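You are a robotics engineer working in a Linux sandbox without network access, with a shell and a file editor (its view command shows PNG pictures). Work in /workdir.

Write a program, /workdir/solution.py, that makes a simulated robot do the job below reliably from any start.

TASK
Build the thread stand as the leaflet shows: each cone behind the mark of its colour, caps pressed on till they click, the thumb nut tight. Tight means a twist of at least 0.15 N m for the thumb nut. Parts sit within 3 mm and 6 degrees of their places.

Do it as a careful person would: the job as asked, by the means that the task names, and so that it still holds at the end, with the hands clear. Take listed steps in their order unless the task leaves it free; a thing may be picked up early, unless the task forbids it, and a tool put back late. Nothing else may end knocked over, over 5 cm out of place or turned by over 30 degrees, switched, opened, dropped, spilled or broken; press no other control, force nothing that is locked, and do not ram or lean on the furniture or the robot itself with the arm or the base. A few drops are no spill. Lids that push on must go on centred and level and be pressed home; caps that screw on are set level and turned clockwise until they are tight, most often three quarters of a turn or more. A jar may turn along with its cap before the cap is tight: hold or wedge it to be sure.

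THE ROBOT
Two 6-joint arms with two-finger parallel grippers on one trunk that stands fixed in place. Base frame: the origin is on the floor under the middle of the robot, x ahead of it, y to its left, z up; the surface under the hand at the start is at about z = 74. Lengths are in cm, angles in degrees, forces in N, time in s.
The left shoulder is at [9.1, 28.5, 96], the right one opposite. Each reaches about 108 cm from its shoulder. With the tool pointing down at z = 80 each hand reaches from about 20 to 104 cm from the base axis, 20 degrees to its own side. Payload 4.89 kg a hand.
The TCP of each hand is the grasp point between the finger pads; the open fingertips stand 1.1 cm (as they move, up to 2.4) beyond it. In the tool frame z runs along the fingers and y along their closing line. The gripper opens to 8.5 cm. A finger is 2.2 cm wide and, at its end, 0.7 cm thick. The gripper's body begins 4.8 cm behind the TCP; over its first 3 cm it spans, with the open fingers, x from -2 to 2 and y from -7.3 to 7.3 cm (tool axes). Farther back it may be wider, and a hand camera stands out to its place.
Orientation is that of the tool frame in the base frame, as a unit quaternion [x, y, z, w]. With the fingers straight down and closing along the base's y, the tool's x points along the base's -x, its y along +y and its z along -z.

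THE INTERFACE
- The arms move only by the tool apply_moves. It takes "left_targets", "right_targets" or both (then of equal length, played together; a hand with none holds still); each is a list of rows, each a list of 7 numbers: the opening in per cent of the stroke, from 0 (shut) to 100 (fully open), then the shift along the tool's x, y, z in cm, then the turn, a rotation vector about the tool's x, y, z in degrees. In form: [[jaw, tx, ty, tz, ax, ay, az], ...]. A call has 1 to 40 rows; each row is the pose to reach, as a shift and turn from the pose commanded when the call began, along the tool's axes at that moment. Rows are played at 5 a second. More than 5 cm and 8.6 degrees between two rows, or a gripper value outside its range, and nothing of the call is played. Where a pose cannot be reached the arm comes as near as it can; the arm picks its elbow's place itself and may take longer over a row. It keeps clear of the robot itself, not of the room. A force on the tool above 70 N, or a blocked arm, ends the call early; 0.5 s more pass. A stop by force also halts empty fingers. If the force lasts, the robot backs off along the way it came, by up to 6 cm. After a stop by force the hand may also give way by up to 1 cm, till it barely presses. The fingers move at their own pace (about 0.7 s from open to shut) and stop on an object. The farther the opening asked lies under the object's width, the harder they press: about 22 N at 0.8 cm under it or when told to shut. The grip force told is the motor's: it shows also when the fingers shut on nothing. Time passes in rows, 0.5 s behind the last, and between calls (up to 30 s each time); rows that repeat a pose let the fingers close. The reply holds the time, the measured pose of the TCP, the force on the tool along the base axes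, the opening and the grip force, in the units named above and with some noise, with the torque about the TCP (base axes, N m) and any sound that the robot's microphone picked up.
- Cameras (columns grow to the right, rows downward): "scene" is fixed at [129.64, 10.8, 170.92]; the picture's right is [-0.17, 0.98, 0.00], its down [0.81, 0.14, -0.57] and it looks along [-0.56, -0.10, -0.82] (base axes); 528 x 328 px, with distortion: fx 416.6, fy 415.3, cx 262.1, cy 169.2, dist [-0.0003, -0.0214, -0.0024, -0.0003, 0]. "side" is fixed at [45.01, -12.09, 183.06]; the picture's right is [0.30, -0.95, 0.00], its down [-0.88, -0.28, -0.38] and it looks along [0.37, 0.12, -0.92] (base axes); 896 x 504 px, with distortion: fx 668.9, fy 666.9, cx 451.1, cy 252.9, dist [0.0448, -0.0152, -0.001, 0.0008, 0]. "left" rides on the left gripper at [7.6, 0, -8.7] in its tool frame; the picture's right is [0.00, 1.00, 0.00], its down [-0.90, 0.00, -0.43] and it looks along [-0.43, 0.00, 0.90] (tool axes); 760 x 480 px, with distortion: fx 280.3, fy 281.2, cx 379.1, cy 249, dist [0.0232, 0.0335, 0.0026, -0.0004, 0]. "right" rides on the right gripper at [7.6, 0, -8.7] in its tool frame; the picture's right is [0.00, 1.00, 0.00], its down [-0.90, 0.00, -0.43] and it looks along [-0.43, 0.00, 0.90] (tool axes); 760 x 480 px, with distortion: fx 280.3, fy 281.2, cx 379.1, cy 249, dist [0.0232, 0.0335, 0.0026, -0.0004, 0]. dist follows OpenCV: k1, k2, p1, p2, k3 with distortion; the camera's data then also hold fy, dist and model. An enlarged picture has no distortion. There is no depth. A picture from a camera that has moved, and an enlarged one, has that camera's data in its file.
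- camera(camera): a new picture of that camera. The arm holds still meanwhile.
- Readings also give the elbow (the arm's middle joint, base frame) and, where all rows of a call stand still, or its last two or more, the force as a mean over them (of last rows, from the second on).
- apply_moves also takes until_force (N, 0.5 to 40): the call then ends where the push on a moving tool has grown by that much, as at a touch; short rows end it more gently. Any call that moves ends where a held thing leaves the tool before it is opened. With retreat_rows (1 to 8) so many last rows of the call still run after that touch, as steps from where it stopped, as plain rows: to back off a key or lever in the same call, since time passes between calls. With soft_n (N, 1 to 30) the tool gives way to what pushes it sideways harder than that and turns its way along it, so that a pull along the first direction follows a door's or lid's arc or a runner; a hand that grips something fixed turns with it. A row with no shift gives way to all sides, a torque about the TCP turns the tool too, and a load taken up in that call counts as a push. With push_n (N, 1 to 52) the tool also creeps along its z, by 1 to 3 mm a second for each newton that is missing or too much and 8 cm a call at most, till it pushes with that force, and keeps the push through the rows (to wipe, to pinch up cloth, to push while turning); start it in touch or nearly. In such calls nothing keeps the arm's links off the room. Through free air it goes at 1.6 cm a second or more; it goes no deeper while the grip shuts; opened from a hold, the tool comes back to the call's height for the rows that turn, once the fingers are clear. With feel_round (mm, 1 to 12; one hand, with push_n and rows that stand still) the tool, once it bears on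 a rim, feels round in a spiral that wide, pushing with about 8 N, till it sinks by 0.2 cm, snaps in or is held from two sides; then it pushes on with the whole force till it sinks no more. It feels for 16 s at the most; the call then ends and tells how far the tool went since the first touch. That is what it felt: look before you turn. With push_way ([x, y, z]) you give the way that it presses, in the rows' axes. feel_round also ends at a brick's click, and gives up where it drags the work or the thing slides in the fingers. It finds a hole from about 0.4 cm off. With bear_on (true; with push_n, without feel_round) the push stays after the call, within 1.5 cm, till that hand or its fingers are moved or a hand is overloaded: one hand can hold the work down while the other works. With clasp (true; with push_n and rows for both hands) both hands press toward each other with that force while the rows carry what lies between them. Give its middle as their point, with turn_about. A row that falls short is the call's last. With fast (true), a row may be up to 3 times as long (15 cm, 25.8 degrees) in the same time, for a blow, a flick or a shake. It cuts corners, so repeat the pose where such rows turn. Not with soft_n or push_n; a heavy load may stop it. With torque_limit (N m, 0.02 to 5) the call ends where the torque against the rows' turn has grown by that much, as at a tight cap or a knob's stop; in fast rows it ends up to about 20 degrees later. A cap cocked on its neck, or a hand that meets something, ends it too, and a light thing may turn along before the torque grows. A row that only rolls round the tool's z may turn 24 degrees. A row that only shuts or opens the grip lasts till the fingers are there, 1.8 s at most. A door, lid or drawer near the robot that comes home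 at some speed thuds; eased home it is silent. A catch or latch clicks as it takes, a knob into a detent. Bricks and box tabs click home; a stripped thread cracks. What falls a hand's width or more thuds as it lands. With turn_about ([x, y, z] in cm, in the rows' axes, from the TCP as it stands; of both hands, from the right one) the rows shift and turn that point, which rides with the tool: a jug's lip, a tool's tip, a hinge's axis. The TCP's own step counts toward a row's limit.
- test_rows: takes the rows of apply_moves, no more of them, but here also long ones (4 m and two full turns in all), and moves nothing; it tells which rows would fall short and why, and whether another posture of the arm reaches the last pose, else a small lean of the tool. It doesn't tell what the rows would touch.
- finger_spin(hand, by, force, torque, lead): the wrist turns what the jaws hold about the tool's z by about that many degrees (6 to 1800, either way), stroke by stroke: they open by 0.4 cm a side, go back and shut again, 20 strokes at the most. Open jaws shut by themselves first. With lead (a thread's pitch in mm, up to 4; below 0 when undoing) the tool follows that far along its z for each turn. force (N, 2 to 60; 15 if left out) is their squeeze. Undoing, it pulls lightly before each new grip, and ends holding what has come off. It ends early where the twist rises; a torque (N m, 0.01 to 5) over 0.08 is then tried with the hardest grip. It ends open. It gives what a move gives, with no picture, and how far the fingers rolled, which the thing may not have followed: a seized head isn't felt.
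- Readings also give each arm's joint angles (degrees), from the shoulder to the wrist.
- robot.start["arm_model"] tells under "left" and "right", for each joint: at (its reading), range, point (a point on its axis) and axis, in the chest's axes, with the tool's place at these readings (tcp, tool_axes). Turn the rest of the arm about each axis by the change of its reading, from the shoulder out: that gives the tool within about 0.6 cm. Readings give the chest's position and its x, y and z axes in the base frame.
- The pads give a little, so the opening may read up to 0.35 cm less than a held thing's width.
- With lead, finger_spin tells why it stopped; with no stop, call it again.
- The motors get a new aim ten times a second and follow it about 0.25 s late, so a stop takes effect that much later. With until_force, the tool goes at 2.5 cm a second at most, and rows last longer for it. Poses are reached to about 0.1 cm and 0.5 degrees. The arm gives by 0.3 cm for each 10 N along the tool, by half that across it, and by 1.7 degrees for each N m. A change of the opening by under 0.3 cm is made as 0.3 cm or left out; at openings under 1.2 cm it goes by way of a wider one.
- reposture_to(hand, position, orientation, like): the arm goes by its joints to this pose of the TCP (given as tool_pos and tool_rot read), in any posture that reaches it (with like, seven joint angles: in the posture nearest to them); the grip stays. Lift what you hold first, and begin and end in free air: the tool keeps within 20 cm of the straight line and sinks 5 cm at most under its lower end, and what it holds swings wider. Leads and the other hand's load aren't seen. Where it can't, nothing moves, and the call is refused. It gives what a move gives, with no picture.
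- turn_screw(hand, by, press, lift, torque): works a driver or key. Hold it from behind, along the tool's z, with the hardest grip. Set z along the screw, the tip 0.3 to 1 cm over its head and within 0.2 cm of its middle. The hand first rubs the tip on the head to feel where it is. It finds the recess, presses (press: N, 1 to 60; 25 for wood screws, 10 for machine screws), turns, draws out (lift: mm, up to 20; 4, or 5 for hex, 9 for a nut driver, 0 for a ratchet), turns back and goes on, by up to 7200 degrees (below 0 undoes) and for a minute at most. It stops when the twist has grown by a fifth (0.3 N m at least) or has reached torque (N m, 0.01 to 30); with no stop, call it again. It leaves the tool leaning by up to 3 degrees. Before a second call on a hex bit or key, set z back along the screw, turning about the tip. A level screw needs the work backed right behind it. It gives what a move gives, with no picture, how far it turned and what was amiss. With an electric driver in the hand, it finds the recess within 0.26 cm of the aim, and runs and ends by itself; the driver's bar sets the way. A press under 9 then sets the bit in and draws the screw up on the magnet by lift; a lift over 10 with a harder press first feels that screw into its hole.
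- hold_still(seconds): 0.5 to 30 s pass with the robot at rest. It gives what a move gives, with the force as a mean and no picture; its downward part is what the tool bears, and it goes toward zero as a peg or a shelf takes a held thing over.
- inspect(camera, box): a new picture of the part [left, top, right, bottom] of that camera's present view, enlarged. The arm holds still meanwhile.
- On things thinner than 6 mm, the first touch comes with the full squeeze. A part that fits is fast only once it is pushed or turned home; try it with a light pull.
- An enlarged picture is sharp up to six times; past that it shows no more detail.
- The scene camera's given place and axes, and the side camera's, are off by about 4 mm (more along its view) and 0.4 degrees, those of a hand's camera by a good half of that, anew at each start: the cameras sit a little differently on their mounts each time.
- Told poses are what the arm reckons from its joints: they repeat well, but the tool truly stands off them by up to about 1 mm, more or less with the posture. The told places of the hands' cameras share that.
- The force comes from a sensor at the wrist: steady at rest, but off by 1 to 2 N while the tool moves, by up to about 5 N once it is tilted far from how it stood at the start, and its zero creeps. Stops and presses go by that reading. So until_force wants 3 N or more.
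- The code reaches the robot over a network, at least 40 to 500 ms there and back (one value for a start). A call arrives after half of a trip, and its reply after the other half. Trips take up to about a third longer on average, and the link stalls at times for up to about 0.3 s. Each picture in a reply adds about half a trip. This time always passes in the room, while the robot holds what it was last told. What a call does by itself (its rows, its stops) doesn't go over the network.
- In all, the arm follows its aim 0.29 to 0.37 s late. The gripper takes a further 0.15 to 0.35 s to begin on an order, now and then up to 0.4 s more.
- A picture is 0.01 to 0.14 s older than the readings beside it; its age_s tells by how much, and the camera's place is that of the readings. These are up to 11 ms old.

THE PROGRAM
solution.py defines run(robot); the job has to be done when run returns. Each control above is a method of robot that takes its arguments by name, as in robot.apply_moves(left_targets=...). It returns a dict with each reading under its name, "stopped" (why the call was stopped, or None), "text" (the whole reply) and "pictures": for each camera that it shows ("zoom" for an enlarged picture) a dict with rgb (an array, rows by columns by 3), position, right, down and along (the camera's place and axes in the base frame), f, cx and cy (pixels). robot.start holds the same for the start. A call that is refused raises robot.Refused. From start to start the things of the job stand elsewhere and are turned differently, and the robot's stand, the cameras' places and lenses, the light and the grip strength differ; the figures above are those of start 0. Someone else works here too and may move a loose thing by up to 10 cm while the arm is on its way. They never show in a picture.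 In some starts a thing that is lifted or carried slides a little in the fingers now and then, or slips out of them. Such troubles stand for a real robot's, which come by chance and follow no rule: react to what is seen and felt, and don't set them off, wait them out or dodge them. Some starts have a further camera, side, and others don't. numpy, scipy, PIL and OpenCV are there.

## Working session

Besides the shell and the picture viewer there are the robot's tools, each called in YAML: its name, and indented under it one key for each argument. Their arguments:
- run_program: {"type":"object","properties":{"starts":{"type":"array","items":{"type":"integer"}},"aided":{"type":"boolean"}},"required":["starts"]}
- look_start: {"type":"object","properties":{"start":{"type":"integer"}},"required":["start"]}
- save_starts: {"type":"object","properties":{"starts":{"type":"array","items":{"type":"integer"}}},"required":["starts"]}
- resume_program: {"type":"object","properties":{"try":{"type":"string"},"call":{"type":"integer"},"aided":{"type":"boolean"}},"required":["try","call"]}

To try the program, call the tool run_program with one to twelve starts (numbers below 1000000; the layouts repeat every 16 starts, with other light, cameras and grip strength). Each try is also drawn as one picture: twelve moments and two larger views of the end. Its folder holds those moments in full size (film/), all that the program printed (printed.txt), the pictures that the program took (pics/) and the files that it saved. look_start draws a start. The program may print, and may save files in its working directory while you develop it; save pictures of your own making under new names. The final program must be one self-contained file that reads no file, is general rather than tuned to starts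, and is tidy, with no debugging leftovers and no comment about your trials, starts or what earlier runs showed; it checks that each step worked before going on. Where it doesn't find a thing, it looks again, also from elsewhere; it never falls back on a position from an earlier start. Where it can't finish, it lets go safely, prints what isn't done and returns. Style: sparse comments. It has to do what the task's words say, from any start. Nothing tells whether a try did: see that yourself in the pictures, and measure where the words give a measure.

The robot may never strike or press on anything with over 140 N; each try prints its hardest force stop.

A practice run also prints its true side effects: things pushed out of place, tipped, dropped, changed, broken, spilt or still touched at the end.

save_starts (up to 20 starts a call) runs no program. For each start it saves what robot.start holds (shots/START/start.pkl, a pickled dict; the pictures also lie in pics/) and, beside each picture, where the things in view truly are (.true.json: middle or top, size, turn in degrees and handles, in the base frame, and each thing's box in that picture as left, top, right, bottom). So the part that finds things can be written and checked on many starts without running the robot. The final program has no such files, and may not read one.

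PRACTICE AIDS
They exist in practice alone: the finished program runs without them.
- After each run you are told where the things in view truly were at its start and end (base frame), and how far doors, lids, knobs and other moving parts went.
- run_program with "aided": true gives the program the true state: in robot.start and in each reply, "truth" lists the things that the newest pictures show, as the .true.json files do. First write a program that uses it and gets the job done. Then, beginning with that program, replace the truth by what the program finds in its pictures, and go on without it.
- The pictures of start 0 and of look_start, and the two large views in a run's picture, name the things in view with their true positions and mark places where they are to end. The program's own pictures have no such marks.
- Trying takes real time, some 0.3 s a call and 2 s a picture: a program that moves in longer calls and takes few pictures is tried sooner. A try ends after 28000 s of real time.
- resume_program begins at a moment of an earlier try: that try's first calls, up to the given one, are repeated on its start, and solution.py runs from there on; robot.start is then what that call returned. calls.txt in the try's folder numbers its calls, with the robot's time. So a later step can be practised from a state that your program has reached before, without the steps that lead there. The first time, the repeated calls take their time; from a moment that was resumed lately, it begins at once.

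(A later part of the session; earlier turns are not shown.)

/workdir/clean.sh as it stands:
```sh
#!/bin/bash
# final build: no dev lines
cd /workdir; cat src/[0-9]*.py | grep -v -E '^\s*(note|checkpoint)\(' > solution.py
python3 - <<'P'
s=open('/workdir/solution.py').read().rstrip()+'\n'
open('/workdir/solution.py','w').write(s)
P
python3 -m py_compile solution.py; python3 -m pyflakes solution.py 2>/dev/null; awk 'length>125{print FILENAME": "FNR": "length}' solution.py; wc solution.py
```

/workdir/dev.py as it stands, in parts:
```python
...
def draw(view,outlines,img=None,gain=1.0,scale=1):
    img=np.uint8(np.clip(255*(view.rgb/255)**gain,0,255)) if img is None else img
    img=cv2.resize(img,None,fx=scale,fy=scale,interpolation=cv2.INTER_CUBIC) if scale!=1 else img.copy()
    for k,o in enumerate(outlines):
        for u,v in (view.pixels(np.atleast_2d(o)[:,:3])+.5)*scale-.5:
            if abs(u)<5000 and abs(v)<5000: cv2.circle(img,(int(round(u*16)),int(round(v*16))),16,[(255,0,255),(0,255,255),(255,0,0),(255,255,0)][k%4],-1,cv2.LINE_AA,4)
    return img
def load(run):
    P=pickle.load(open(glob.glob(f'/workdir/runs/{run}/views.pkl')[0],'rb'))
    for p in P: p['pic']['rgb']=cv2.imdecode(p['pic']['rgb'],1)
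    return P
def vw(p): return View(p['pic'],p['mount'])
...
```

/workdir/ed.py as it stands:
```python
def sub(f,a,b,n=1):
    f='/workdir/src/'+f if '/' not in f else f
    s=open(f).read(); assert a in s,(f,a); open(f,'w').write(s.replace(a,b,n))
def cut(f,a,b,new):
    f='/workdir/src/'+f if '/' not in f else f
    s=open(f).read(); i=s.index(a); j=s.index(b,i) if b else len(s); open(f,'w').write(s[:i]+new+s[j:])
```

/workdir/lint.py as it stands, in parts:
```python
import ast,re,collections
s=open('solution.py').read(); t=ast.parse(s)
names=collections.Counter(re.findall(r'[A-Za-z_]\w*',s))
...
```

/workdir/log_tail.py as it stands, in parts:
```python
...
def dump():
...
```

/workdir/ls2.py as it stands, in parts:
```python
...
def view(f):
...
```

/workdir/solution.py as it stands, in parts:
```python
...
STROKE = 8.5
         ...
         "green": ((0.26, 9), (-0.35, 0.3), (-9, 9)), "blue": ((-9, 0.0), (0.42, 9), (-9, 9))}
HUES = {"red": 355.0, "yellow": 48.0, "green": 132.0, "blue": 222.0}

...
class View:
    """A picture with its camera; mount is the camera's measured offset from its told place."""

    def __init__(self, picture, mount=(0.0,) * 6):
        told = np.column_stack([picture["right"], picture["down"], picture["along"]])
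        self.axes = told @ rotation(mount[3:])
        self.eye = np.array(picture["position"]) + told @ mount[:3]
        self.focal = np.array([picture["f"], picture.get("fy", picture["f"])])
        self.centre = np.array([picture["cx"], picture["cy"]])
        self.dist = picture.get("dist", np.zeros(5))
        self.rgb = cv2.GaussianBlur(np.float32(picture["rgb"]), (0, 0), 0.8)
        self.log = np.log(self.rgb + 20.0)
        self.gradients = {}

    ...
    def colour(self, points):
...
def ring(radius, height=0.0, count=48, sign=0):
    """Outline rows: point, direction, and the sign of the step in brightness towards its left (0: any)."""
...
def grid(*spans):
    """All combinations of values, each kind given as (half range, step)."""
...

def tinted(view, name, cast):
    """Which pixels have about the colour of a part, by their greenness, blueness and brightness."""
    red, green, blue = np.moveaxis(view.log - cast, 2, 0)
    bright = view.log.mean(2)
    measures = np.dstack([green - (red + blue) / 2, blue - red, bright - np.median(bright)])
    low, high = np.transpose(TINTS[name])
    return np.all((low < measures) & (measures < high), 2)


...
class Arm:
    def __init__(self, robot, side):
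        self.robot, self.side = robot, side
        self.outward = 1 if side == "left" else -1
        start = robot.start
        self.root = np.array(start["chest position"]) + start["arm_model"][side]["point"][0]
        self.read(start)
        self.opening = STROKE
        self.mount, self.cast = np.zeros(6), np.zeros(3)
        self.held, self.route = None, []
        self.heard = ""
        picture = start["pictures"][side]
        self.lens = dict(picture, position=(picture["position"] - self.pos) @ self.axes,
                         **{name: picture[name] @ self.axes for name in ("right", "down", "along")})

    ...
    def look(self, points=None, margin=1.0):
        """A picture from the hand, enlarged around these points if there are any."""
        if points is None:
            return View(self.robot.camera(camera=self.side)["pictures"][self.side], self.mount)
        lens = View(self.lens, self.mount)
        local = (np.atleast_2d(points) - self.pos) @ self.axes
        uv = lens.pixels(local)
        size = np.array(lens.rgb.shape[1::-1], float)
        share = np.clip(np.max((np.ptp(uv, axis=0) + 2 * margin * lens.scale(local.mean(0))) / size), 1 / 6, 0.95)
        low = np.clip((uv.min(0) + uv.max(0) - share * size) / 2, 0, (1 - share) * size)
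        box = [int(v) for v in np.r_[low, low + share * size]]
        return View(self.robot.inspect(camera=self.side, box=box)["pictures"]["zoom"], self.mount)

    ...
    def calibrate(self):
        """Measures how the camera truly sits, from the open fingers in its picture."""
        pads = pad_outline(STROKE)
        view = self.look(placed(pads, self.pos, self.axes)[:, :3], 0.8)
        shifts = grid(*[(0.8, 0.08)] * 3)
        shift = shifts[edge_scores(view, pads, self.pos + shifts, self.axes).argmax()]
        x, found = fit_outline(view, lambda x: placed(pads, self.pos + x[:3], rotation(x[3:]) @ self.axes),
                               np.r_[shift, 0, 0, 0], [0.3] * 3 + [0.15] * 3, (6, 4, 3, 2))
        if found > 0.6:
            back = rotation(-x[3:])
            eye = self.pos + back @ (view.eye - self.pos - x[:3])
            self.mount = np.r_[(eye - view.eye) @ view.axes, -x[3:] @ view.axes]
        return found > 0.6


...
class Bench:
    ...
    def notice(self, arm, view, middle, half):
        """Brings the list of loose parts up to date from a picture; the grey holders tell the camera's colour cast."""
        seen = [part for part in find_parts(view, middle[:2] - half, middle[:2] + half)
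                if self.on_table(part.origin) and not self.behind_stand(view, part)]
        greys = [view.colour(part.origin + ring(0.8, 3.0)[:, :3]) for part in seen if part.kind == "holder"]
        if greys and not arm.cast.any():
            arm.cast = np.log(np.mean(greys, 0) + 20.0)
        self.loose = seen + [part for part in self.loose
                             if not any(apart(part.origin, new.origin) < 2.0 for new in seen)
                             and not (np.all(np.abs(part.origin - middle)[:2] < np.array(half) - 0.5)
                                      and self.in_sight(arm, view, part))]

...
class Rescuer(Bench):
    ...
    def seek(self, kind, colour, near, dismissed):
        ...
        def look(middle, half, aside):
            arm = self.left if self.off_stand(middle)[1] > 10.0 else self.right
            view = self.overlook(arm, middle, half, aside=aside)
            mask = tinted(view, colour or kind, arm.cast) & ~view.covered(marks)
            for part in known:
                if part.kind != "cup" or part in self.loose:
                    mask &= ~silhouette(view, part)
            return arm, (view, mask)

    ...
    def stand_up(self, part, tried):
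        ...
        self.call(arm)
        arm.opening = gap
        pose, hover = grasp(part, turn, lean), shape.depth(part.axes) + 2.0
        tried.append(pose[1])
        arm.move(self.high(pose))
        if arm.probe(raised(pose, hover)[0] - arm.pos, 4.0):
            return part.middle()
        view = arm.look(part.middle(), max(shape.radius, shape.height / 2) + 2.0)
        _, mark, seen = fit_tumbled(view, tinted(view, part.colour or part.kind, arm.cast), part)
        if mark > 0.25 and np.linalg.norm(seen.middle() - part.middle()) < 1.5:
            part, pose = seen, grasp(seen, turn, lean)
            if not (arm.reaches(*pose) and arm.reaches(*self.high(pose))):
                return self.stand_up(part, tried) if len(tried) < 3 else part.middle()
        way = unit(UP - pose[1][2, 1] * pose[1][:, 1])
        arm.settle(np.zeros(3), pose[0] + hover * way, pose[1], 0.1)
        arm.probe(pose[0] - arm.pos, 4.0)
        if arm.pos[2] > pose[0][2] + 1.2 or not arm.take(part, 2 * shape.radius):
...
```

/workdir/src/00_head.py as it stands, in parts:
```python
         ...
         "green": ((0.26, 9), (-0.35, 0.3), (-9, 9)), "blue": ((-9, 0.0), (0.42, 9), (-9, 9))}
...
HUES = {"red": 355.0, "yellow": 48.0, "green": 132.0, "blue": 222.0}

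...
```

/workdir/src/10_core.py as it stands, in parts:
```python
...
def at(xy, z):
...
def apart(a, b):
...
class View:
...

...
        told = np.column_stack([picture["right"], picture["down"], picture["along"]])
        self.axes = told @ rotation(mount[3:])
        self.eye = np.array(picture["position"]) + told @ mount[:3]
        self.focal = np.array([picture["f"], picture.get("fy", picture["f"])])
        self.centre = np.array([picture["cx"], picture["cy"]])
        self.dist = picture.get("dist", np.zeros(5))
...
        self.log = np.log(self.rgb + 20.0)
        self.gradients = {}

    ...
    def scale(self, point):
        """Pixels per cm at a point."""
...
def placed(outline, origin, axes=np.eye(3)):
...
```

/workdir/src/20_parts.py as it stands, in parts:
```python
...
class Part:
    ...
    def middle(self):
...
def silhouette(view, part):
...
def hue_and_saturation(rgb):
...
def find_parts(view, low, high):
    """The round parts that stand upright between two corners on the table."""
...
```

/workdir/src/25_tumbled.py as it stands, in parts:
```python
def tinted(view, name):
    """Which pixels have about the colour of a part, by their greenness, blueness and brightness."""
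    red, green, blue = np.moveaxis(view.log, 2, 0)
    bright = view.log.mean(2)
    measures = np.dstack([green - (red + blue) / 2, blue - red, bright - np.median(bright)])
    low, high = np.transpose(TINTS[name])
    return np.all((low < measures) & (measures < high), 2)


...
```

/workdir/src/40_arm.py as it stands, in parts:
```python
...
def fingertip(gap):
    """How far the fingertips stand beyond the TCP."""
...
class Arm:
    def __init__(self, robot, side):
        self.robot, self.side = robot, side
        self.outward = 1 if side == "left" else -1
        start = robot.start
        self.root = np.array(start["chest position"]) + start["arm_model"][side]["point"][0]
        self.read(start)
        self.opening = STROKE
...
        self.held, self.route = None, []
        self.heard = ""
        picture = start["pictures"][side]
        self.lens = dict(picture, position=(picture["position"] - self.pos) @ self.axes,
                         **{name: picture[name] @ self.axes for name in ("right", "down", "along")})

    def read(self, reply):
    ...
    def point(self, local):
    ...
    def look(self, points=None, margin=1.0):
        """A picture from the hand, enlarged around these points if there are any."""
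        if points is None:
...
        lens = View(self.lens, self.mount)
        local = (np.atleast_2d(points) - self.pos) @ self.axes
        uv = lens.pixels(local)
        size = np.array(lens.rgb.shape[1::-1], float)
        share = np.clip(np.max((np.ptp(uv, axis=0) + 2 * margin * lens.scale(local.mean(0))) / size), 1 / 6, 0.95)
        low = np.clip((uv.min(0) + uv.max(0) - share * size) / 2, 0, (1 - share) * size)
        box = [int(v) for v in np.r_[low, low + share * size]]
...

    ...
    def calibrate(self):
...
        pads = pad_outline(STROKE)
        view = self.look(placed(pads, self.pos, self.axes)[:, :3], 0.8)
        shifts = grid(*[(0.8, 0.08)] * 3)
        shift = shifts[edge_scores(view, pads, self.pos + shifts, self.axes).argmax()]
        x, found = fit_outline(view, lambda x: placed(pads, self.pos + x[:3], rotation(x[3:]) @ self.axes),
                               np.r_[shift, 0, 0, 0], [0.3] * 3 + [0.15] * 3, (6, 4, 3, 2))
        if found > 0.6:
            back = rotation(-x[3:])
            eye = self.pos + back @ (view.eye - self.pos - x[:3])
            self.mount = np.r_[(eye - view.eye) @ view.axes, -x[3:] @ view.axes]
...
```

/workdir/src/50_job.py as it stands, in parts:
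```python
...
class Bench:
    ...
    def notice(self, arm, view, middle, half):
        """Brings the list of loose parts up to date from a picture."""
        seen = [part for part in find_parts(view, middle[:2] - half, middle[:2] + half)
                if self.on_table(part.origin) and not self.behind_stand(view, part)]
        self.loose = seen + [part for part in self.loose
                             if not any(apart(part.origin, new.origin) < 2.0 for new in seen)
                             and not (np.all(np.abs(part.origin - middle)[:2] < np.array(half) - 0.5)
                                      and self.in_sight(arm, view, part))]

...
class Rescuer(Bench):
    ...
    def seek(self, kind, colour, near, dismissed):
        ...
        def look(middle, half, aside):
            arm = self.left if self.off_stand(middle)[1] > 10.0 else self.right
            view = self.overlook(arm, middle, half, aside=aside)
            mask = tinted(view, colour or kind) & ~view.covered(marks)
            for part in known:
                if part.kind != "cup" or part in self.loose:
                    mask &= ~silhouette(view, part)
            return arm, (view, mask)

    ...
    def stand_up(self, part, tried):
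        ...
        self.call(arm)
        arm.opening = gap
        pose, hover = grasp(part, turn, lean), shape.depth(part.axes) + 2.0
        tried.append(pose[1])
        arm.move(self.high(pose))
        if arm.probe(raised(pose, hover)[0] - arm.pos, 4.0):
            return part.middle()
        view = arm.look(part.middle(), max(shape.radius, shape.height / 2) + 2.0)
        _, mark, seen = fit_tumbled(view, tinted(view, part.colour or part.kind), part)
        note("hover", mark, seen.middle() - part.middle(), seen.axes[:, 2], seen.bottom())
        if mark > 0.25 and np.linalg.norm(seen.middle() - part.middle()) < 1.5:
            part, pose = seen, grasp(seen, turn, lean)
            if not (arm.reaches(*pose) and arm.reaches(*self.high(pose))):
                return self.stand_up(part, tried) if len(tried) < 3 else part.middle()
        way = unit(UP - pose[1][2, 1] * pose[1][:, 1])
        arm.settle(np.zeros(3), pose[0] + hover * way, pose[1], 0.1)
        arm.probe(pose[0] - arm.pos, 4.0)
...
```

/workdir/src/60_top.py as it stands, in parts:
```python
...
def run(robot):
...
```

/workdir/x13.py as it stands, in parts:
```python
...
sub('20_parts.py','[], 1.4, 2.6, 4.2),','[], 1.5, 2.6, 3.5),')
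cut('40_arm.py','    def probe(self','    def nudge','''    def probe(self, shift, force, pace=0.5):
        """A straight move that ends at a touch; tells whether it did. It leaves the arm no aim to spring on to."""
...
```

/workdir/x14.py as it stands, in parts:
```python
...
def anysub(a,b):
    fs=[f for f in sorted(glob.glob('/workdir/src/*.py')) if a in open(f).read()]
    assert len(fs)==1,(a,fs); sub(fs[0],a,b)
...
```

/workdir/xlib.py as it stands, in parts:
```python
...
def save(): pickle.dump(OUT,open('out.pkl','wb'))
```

```bash
cd /workdir && cat > x15.py <<'P'
from ed import *
import glob
def anysub(a,b):
    fs=[f for f in sorted(glob.glob('/workdir/src/*.py')) if a in open(f).read()]
    assert len(fs)==1,(a,fs); sub(fs[0],a,b)
anysub('''HUES = {"red"''','''PAD_COLOUR = np.array([1.045, 1.017, 0.955])
HUES = {"red"''')
anysub('''    """A picture with its camera; mount is the camera's measured offset from its told place."""

    def __init__(self, picture, mount=(0.0,) * 6):''','''    """A picture with its camera; mount is the camera's offset from its told place, balance undoes its colour cast."""

    def __init__(self, picture, mount=(0.0,) * 6, balance=1.0):''')
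anysub('np.float32(picture["rgb"]), (0, 0), 0.8)','np.float32(picture["rgb"] * balance), (0, 0), 0.8)')
anysub('def tinted(view, name, cast):','def tinted(view, name):')
anysub('np.moveaxis(view.log - cast, 2, 0)','np.moveaxis(view.log, 2, 0)')
anysub('tinted(view, colour or kind, arm.cast)','tinted(view, colour or kind)')
anysub('tinted(view, part.colour or part.kind, arm.cast)','tinted(view, part.colour or part.kind)')
anysub('self.mount, self.cast = np.zeros(6), np.zeros(3)','self.mount, self.balance = np.zeros(6), np.ones(3)')
anysub('["pictures"][self.side], self.mount)','["pictures"][self.side], self.mount, self.balance)')
anysub('["pictures"]["zoom"], self.mount)','["pictures"]["zoom"], self.mount, self.balance)')
anysub('''from a picture; the grey holders tell the camera's colour cast."""''','''from a picture."""''')
anysub('''        greys = [view.colour(part.origin + ring(0.8, 3.0)[:, :3]) for part in seen if part.kind == "holder"]
        if greys and not arm.cast.any():
            arm.cast = np.log(np.mean(greys, 0) + 20.0)
''','')
anysub('''"""Measures how the camera truly sits, from the open fingers in its picture."""''',
       '''"""Measures how the camera truly sits and how it tints, from the open fingers in its picture."""''')
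anysub('''-x[3:] @ view.axes]
        return found > 0.6
''','''-x[3:] @ view.axes]
            faces = grid((0.4, 0.4), (0, 1), (1.0, 0.1)) + [0.0, STROKE / 2 + 0.04, fingertip(STROKE) - 2.0]
            gains = PAD_COLOUR / view.colour(self.point(np.vstack([faces, faces * [1, -1, 1]]).T).T + x[:3])
            self.balance = gains / gains.mean()
''')
P
python3 x15.py && python3 - <<'P'
from ed import *
sub('40_arm.py','''            gains = PAD_COLOUR / view.colour(self.point(np.vstack([faces, faces * [1, -1, 1]]).T).T + x[:3])
''','''            gains = PAD_COLOUR / view.colour(self.pos + x[:3] + np.vstack([faces, faces * [1, -1, 1]]) @ self.axes.T)
''')
P
grep -n 'calibrate' src/*.py; sed -n '/def calibrate/,/^$/p' src/40_arm.py; cat runs/035_start346/pics/049_zoom.json; ls runs/035_start346/pics | head -12; cmp solution.py final_candidate_2.py && echo "solution.py still candidate 2"
```

```text
src/40_arm.py:258:    def calibrate(self):
src/60_top.py:210:            arm.calibrate()
    def calibrate(self):
        """Measures how the camera truly sits and how it tints, from the open fingers in its picture."""
        pads = pad_outline(STROKE)
        view = self.look(placed(pads, self.pos, self.axes)[:, :3], 0.8)
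        shifts = grid(*[(0.8, 0.08)] * 3)
        shift = shifts[edge_scores(view, pads, self.pos + shifts, self.axes).argmax()]
        x, found = fit_outline(view, lambda x: placed(pads, self.pos + x[:3], rotation(x[3:]) @ self.axes),
                               np.r_[shift, 0, 0, 0], [0.3] * 3 + [0.15] * 3, (6, 4, 3, 2))
        if found > 0.6:
            back = rotation(-x[3:])
            eye = self.pos + back @ (view.eye - self.pos - x[:3])
            self.mount = np.r_[(eye - view.eye) @ view.axes, -x[3:] @ view.axes]
            faces = grid((0.4, 0.4), (0, 1), (1.0, 0.1)) + [0.0, STROKE / 2 + 0.04, fingertip(STROKE) - 2.0]
            gains = PAD_COLOUR / view.colour(self.pos + x[:3] + np.vstack([faces, faces * [1, -1, 1]]) @ self.axes.T)
            self.balance = gains / gains.mean()

{"position": [79.27, -36.11, 91.03], "right": [-0.2777, -0.9606, -0.0055], "down": [-0.9284, 0.2699, -0.2557], "along": [0.2471, -0.0658, -0.9668], "f": 843.6, "cx": 385.9, "cy": 35.3, "age_s": 0.085}000_left.json
000_left.png
000_right.json
000_right.png
000_scene.json
000_scene.png
000_side.json
000_side.png
001_zoom.json
001_zoom.png
002_zoom.json
002_zoom.png
solution.py still candidate 2
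```

```bash
cd /workdir && cat src/[0-9]*.py | grep -v -E '^\s*(note|checkpoint)\(' > cand3.py && cat > reg2.py <<'P'
import json,glob,pickle,sys,numpy as np,cv2
from PIL import Image
import cand3 as N, final_candidate_2 as O
from multiprocessing import Pool
np.set_printoptions(precision=3,suppress=True,linewidth=170)
L=np.array([[0,1,0],[-0.903,0,-0.43],[-0.43,0,0.903]]).T
def pic(f):
    j=json.load(open(f[:-4]+'.json')); j['rgb']=np.array(Image.open(f).convert('RGB'))
    for n in ('position','right','down','along'): j[n]=np.array(j[n])
    return j
def calibrated(p):
    v=N.View(p); a=N.Arm.__new__(N.Arm)
    u,_,w=np.linalg.svd(v.axes@L.T); a.axes=u@w; a.pos=v.eye-a.axes@[7.6,0,-8.7]
    a.look=lambda *_:v; a.balance=None; a.calibrate(); return a.balance
def balances(run):
    F=sorted(glob.glob(run+'/pics/*_zoom.png')); return {'left':calibrated(pic(F[0])),'right':calibrated(pic(F[1]))}
def job(run):
    cv2.setNumThreads(1)
    B=balances(run); P=pickle.load(open(run+'/views.pkl','rb')); out=[]; n=0; cast={}; rows=[]
    for k,p in enumerate(P):
        if p['who'] not in('overlook','pick'): continue
        p['pic']['rgb']=cv2.imdecode(p['pic']['rgb'],1); s=p['side']
        vo=O.View(p['pic'],p['mount']); vn=N.View(p['pic'],p['mount'],B[s])
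        c=np.array(vo.rgb.shape[1::-1])/2
        ray=vo.axes@np.r_[(c-vo.centre)/vo.focal,1]; mid=vo.eye+ray*(N.FLOOR-vo.eye[2])/ray[2]
        h=15 if p['who']=='overlook' else 4.5
        a,b=O.find_parts(vo,mid[:2]-h,mid[:2]+h),N.find_parts(vn,mid[:2]-h,mid[:2]+h); n+=len(b)
        for tag,x,y in (('lost',a,b),('new',b,a)):
            out+=[(run[-3:],k,p['who'],tag,q.kind,q.colour,q.origin[:2].round(1).tolist()) for q in x if not any((r.kind,r.colour)==(q.kind,q.colour) and N.apart(r.origin,q.origin)<.4 for r in y)]
        g=[vo.colour(q.origin+O.ring(.8,3.)[:,:3]) for q in a if q.kind=='holder']
        if g and s not in cast and p['who']=='overlook': cast[s]=np.log(np.mean(g,0)+20)
        if s in cast:
            for q in b:
                name=q.colour or q.kind; sil=N.silhouette(vn,q)
                d=cv2.distanceTransform(np.uint8(~sil),cv2.DIST_L2,3)/vn.scale(q.middle()); ar=np.abs(d-.3)<.2
                mo,mn=O.tinted(vo,name,cast[s]),N.tinted(vn,name)
                rows.append((run[-3:],s,name,p['who'],mo[sil].mean(),mn[sil].mean(),mo[ar].mean(),mn[ar].mean()))
    return n,out,rows
if __name__=='__main__':
    runs=sorted(glob.glob('runs/033_*')+glob.glob('runs/030_*'))
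    print(pickle.load(open(runs[0]+'/views.pkl','rb'))[3].keys(),flush=True)
    R=Pool(2).map(job,runs,1); pickle.dump(R,open('reg2.pkl','wb'))
    print(sum(r[0] for r in R))
    for r in R:
        for o in r[1]: print(*o)
P
python3 - <<'P'
from reg2 import *
print(pickle.load(open('runs/033_start312/views.pkl','rb'))[3].keys())
bad=0
for r in sorted(glob.glob('runs/03[45]_*')):
    B=balances(r); print(r[-3:],B['left'],B['right'])
B=balances('runs/035_start346')['right']
for k in (49,59,95,104,129,138):
    p=pic(glob.glob(f'runs/035_start346/pics/{k:03d}_*.png')[0])
    res=[]
    for M,v in ((O,O.View(p)),(N,N.View(p,balance=B))):
        ray=v.axes@np.r_[(np.array([380,240])-v.centre)/v.focal,1]; o=v.eye+ray*(74.7-v.eye[2])/ray[2]
        res.append((round(float(M.hue_and_saturation(v.colour(o+M.ring(1.2)[:,:3]))[1]),2),[q.kind for q in M.find_parts(v,o[:2]-4.5,o[:2]+4.5)]))
    print(k,'before',res[0],'balanced',res[1])
P
```

```text
dict_keys(['who', 'side', 'pos', 'axes', 'gap', 'mount', 'pic', 'held', 'truth', 'call'])
324 [0.944 1.01  1.045] [0.944 1.003 1.053]
325 [0.937 1.029 1.034] [0.922 1.004 1.075]
326 [1.071 1.006 0.923] [1.052 1.008 0.94 ]
327 [0.992 0.995 1.012] [0.937 0.997 1.065]
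328 [1.022 0.984 0.995] [0.986 0.979 1.035]
329 [0.991 1.011 0.998] [0.982 1.021 0.997]
330 [1.061 1.01  0.929] [1.018 1.02  0.962]
331 [0.914 1.02  1.066] [0.905 1.003 1.092]
332 [1.061 1.007 0.932] [0.953 1.007 1.039]
333 [1.027 1.01  0.963] [1.039 0.999 0.962]
334 [0.928 1.029 1.043] [0.929 0.998 1.073]
335 [0.963 0.987 1.051] [0.962 0.978 1.06 ]
336 [0.952 1.014 1.034] [0.915 1.007 1.078]
337 [1.044 1.021 0.935] [0.98  1.02  1.001]
338 [0.991 1.023 0.986] [0.991 0.992 1.018]
339 [0.982 1.012 1.006] [0.975 1.009 1.016]
340 [1.042 1.006 0.952] [0.965 1.007 1.028]
341 [1.031 1.004 0.965] [0.962 1.01  1.028]
342 [0.972 1.018 1.009] [0.971 1.012 1.017]
343 [1.034 0.988 0.979] [0.982 0.995 1.022]
344 [1.062 0.987 0.95 ] [0.996 0.991 1.013]
345 [1.019 1.008 0.973] [0.982 1.017 1.002]
346 [0.98  1.028 0.993] [0.872 1.02  1.108]
347 [0.978 1.005 1.018] [0.978 0.989 1.033]
49 before (0.3, []) balanced (0.12, ['cup'])
59 before (0.31, []) balanced (0.12, ['cup'])
95 before (0.3, []) balanced (0.11, ['cup'])
104 before (0.31, []) balanced (0.12, ['cup'])
129 before (0.3, []) balanced (0.12, ['cup'])
138 before (0.3, []) balanced (0.12, ['cup'])
```

```bash
cd /workdir && time python3 reg2.py && python3 - <<'P'
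import pickle,numpy as np,collections
R=pickle.load(open('/workdir/reg2.pkl','rb')); G=collections.defaultdict(list)
for r in R:
    for row in r[2]: G[row[2],row[3]].append(row[4:])
np.set_printoptions(precision=2,suppress=True,linewidth=170)
print('kind view n | inside old,new (mean; 5th pct) | around old,new (mean; 95th pct)')
for k in sorted(G):
    a=np.array(G[k]); print(k,len(a),a[:,:2].mean(0),np.percentile(a[:,:2],5,axis=0),a[:,2:].mean(0),np.percentile(a[:,2:],95,axis=0))
P
```

```text
dict_keys(['who', 'side', 'pos', 'axes', 'gap', 'mount', 'pic', 'held', 'truth', 'call'])
2556
302 38 overlook lost nut None [58.8, -51.1]
303 76 overlook lost nut None [57.3, -7.1]
305 78 overlook lost cup None [86.2, -9.3]
306 31 overlook new nut None [58.9, -59.5]
306 126 overlook new nut None [20.2, -42.3]
306 131 overlook new nut None [21.3, -42.5]
306 132 overlook lost nut None [46.8, -24.5]
309 58 pick new cap None [79.0, -41.1]
314 26 overlook lost nut None [59.0, -47.2]
314 71 overlook lost cap None [68.7, -4.5]
315 19 overlook new nut None [58.5, -31.0]
315 28 overlook lost nut None [59.2, -36.6]
315 87 overlook new nut None [53.2, -11.7]
319 70 overlook lost nut None [58.1, -6.6]
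322 72 overlook lost nut None [57.8, -22.2]
kind view n | inside old,new (mean; 5th pct) | around old,new (mean; 95th pct)
('blue', 'overlook') 89 [0.63 0.62] [0.58 0.56] [0.04 0.03] [0.1  0.08]
('blue', 'pick') 31 [0.64 0.63] [0.59 0.58] [0. 0.] [0. 0.]
('cap', 'overlook') 673 [0.87 0.88] [0.77 0.77] [0. 0.] [0.   0.02]
('cap', 'pick') 98 [0.9 0.9] [0.8 0.8] [0.01 0.02] [0.04 0.05]
('cup', 'overlook') 257 [0.89 0.89] [0.84 0.82] [0.02 0.03] [0.11 0.15]
('cup', 'pick') 98 [0.82 0.82] [0.76 0.77] [0. 0.] [0. 0.]
('green', 'overlook') 79 [0.64 0.64] [0.6 0.6] [0. 0.] [0. 0.]
('green', 'pick') 24 [0.64 0.64] [0.62 0.61] [0. 0.] [0. 0.]
('holder', 'overlook') 515 [0.81 0.83] [0.73 0.74] [0.04 0.05] [0.03 0.49]
('holder', 'pick') 98 [0.87 0.88] [0.85 0.85] [0.01 0.03] [0.05 0.11]
('nut', 'overlook') 311 [0.41 0.41] [0. 0.] [0.08 0.08] [0.28 0.31]
('nut', 'pick') 21 [0.94 0.94] [0.94 0.94] [0. 0.] [0. 0.]
('red', 'overlook') 107 [0.66 0.66] [0.62 0.62] [0. 0.] [0. 0.]
('red', 'pick') 23 [0.64 0.64] [0.62 0.62] [0. 0.] [0. 0.]
('yellow', 'overlook') 108 [0.7  0.69] [0.62 0.61] [0.07 0.06] [0.14 0.16]
('yellow', 'pick') 24 [0.65 0.64] [0.58 0.58] [0. 0.] [0. 0.]
real	4m14.326s
user	8m5.871s
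sys	0m4.094s
```

```bash
cd /workdir && python3 - <<'P'
import pickle,numpy as np,collections
R=pickle.load(open('/workdir/reg2.pkl','rb')); G=collections.defaultdict(list)
for r in R:
    for row in r[2]:
        if row[2] in('holder','cup','cap'): G[row[2],row[0],row[1]].append(row[4:])
np.set_printoptions(precision=2,suppress=True,linewidth=170)
print('inside old,new | around old,new')
for k in sorted(G):
    a=np.array(G[k]).mean(0)
    if a[2:].max()>.08 or a[:2].min()<.7: print(k,len(G[k]),a)
P
python3 - <<'P'
from dev import *
ims=[]
for run,k,xy in (('030_start309',58,(79.0,-41.1)),('033_start314',71,(68.7,-4.5)),('030_start305',78,(86.2,-9.3))):
    p=load(run)[k]; v=vw(p); im=draw(v,[placed(ring(2.2),at(xy,74.5))]); ims.append(cv2.resize(im,(570,360)))
from PIL import Image
Image.fromarray(np.hstack(ims)).save('o.png')
P
```

```text
inside old,new | around old,new
('cup', '301', 'right') 10 [0.79 0.66 0.02 0.01]
('cup', '308', 'left') 7 [0.89 0.89 0.07 0.25]
('holder', '302', 'right') 24 [0.8  0.79 0.11 0.11]
('holder', '303', 'right') 16 [0.84 0.84 0.11 0.11]
('holder', '304', 'right') 12 [0.82 0.87 0.08 0.1 ]
('holder', '305', 'right') 13 [0.8  0.84 0.13 0.14]
('holder', '308', 'left') 11 [0.84 0.91 0.01 0.26]
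('holder', '309', 'right') 13 [0.8  0.84 0.14 0.14]
('holder', '311', 'right') 13 [0.82 0.83 0.13 0.14]
('holder', '312', 'right') 13 [0.84 0.83 0.14 0.14]
('holder', '313', 'right') 13 [0.84 0.85 0.13 0.14]
('holder', '317', 'left') 11 [0.84 0.89 0.01 0.1 ]
('holder', '318', 'right') 13 [0.83 0.86 0.14 0.15]
('holder', '319', 'right') 13 [0.84 0.86 0.13 0.14]
('holder', '321', 'right') 13 [0.83 0.84 0.13 0.14]
```

View /workdir/o.png

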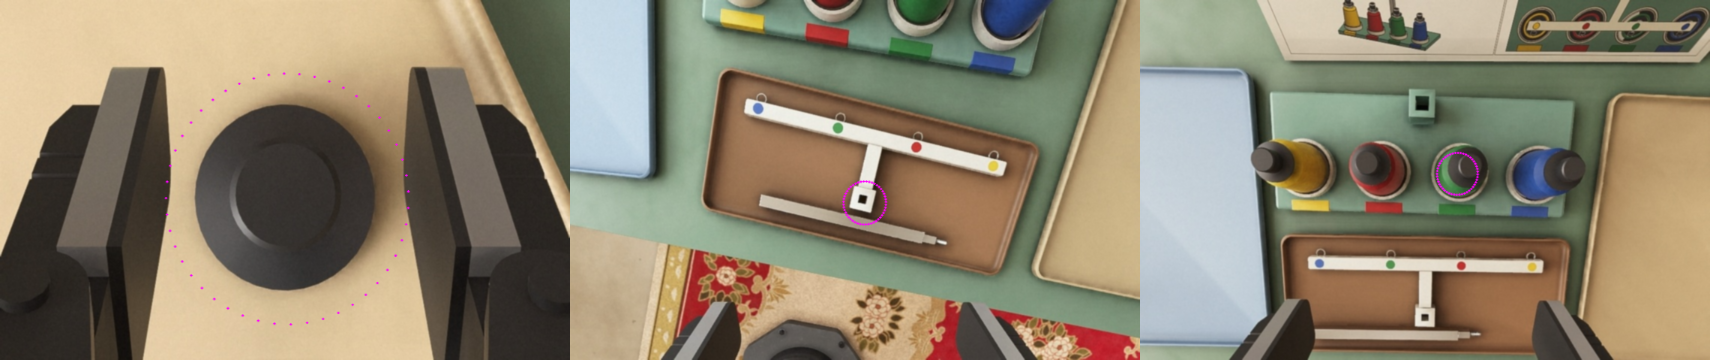

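```bash
cd /workdir && cp src_bak7/*.py src/ && cat > x16.py <<'P'
from ed import *
import glob
def anysub(a,b):
    fs=[f for f in sorted(glob.glob('/workdir/src/*.py')) if a in open(f).read()]
    assert len(fs)==1,(a,fs); sub(fs[0],a,b)
anysub('''HUES = {"red"''','''PAD_COLOUR = np.array([1.045, 1.017, 0.955])
HUES = {"red"''')
anysub('''    """A picture with its camera; mount is the camera's measured offset from its told place."""

    def __init__(self, picture, mount=(0.0,) * 6):''','''    """A picture with its camera; mount is the camera's offset from its told place, balance its white balance."""

    def __init__(self, picture, mount=(0.0,) * 6, balance=1.0):''')
anysub('np.float32(picture["rgb"]), (0, 0), 0.8)','np.float32(picture["rgb"] * balance), (0, 0), 0.8)')
anysub('self.mount, self.cast = np.zeros(6), np.zeros(3)','self.mount, self.balance, self.cast = np.zeros(6), np.ones(3), np.zeros(3)')
anysub('["pictures"][self.side], self.mount)','["pictures"][self.side], self.mount, self.balance)')
anysub('["pictures"]["zoom"], self.mount)','["pictures"]["zoom"], self.mount, self.balance)')
anysub('''the grey holders tell the camera's colour cast."""''','''the grey holders tell any colour cast left."""''')
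anysub('''"""Measures how the camera truly sits, from the open fingers in its picture."""''',
       '''"""Measures how the camera truly sits and how it tints, from the open fingers in its picture."""''')
anysub('''-x[3:] @ view.axes]
        return found > 0.6
''','''-x[3:] @ view.axes]
            face = grid((0.4, 0.4), (0, 1), (1.0, 0.1)) + [0.0, STROKE / 2 + 0.04, fingertip(STROKE) - 2.0]
            gains = PAD_COLOUR / view.colour(self.pos + x[:3] + np.vstack([face, face * [1, -1, 1]]) @ self.axes.T)
            self.balance = gains / gains.mean()
''')
P
python3 x16.py && ./clean.sh && python3 lint.py && diff final_candidate_2.py solution.py; cp solution.py cand3.py
cat > reg3.py <<'P'
from reg2 import *
def job(run):
    cv2.setNumThreads(1)
    F=sorted(glob.glob(run+'/pics/*_zoom.png')); P=pickle.load(open(run+'/views.pkl','rb'))
    for p in P: p['pic']['rgb']=cv2.imdecode(p['pic']['rgb'],1)
    out=[]
    for gain in ([1.15,.97,.85],[.85,1.03,1.15]):
        def cast(p): return dict(p,rgb=np.uint8(np.clip(p['rgb']*np.array(gain),0,255)))
        B={'left':calibrated(cast(pic(F[0]))),'right':calibrated(cast(pic(F[1])))}
        n=o=w=0
        for p in P:
            if p['who']!='pick': continue
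            v=O.View(p['pic'],p['mount']); c=np.array(v.rgb.shape[1::-1])/2
            ray=v.axes@np.r_[(c-v.centre)/v.focal,1]; mid=v.eye+ray*(N.FLOOR+1-v.eye[2])/ray[2]
            f=lambda M,v:[q for q in M.find_parts(v,mid[:2]-4.5,mid[:2]+4.5) if N.apart(q.origin,mid)<2]
            ref=f(O,v)
            if not ref: continue
            same=lambda qs:any((q.kind,q.colour)==(ref[0].kind,ref[0].colour) for q in qs)
            n+=1; o+=same(f(O,O.View(cast(p['pic']),p['mount']))); w+=same(f(N,N.View(cast(p['pic']),p['mount'],B[p['side']])))
        out.append((n,o,w))
    return out
if __name__=='__main__':
    R=np.array(Pool(2).map(job,sorted(glob.glob('runs/033_*')),1))
    print('extra warm / cold cast: close-ups, found before, found with balance'); print(R.sum(0))
P
time python3 reg3.py
```

```text
 1672 10622 85982 solution.py
unused def run
attrs set()
36a37
> PAD_COLOUR = np.array([1.045, 1.017, 0.955])
75c76
<     """A picture with its camera; mount is the camera's measured offset from its told place."""
---
>     """A picture with its camera; mount is the camera's offset from its told place, balance its white balance."""
77c78
<     def __init__(self, picture, mount=(0.0,) * 6):
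---
>     def __init__(self, picture, mount=(0.0,) * 6, balance=1.0):
84c85
<         self.rgb = cv2.GaussianBlur(np.float32(picture["rgb"]), (0, 0), 0.8)
---
>         self.rgb = cv2.GaussianBlur(np.float32(picture["rgb"] * balance), (0, 0), 0.8)
667c668
<         self.mount, self.cast = np.zeros(6), np.zeros(3)
---
>         self.mount, self.balance, self.cast = np.zeros(6), np.ones(3), np.zeros(3)
851c852
<             return View(self.robot.camera(camera=self.side)["pictures"][self.side], self.mount)
---
>             return View(self.robot.camera(camera=self.side)["pictures"][self.side], self.mount, self.balance)
859c860
<         return View(self.robot.inspect(camera=self.side, box=box)["pictures"]["zoom"], self.mount)
---
>         return View(self.robot.inspect(camera=self.side, box=box)["pictures"]["zoom"], self.mount, self.balance)
865c866
<         """Measures how the camera truly sits, from the open fingers in its picture."""
---
>         """Measures how the camera truly sits and how it tints, from the open fingers in its picture."""
876c877,879
<         return found > 0.6
---
>             face = grid((0.4, 0.4), (0, 1), (1.0, 0.1)) + [0.0, STROKE / 2 + 0.04, fingertip(STROKE) - 2.0]
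>             gains = PAD_COLOUR / view.colour(self.pos + x[:3] + np.vstack([face, face * [1, -1, 1]]) @ self.axes.T)
>             self.balance = gains / gains.mean()
1021c1024
<         """Brings the list of loose parts up to date from a picture; the grey holders tell the camera's colour cast."""
---
>         """Brings the list of loose parts up to date from a picture; the grey holders tell any colour cast left."""
extra warm / cold cast: close-ups, found before, found with balance
[[200 113 200]
 [200 189 200]]
real	0m38.104s
user	1m8.392s
sys	0m3.447s
```

```bash
cd /workdir && cp solution.py final_candidate_3.py && md5sum solution.py
```

```text
124d3b8752a815c8e1a1bbe5ad1b1faf  solution.py
```

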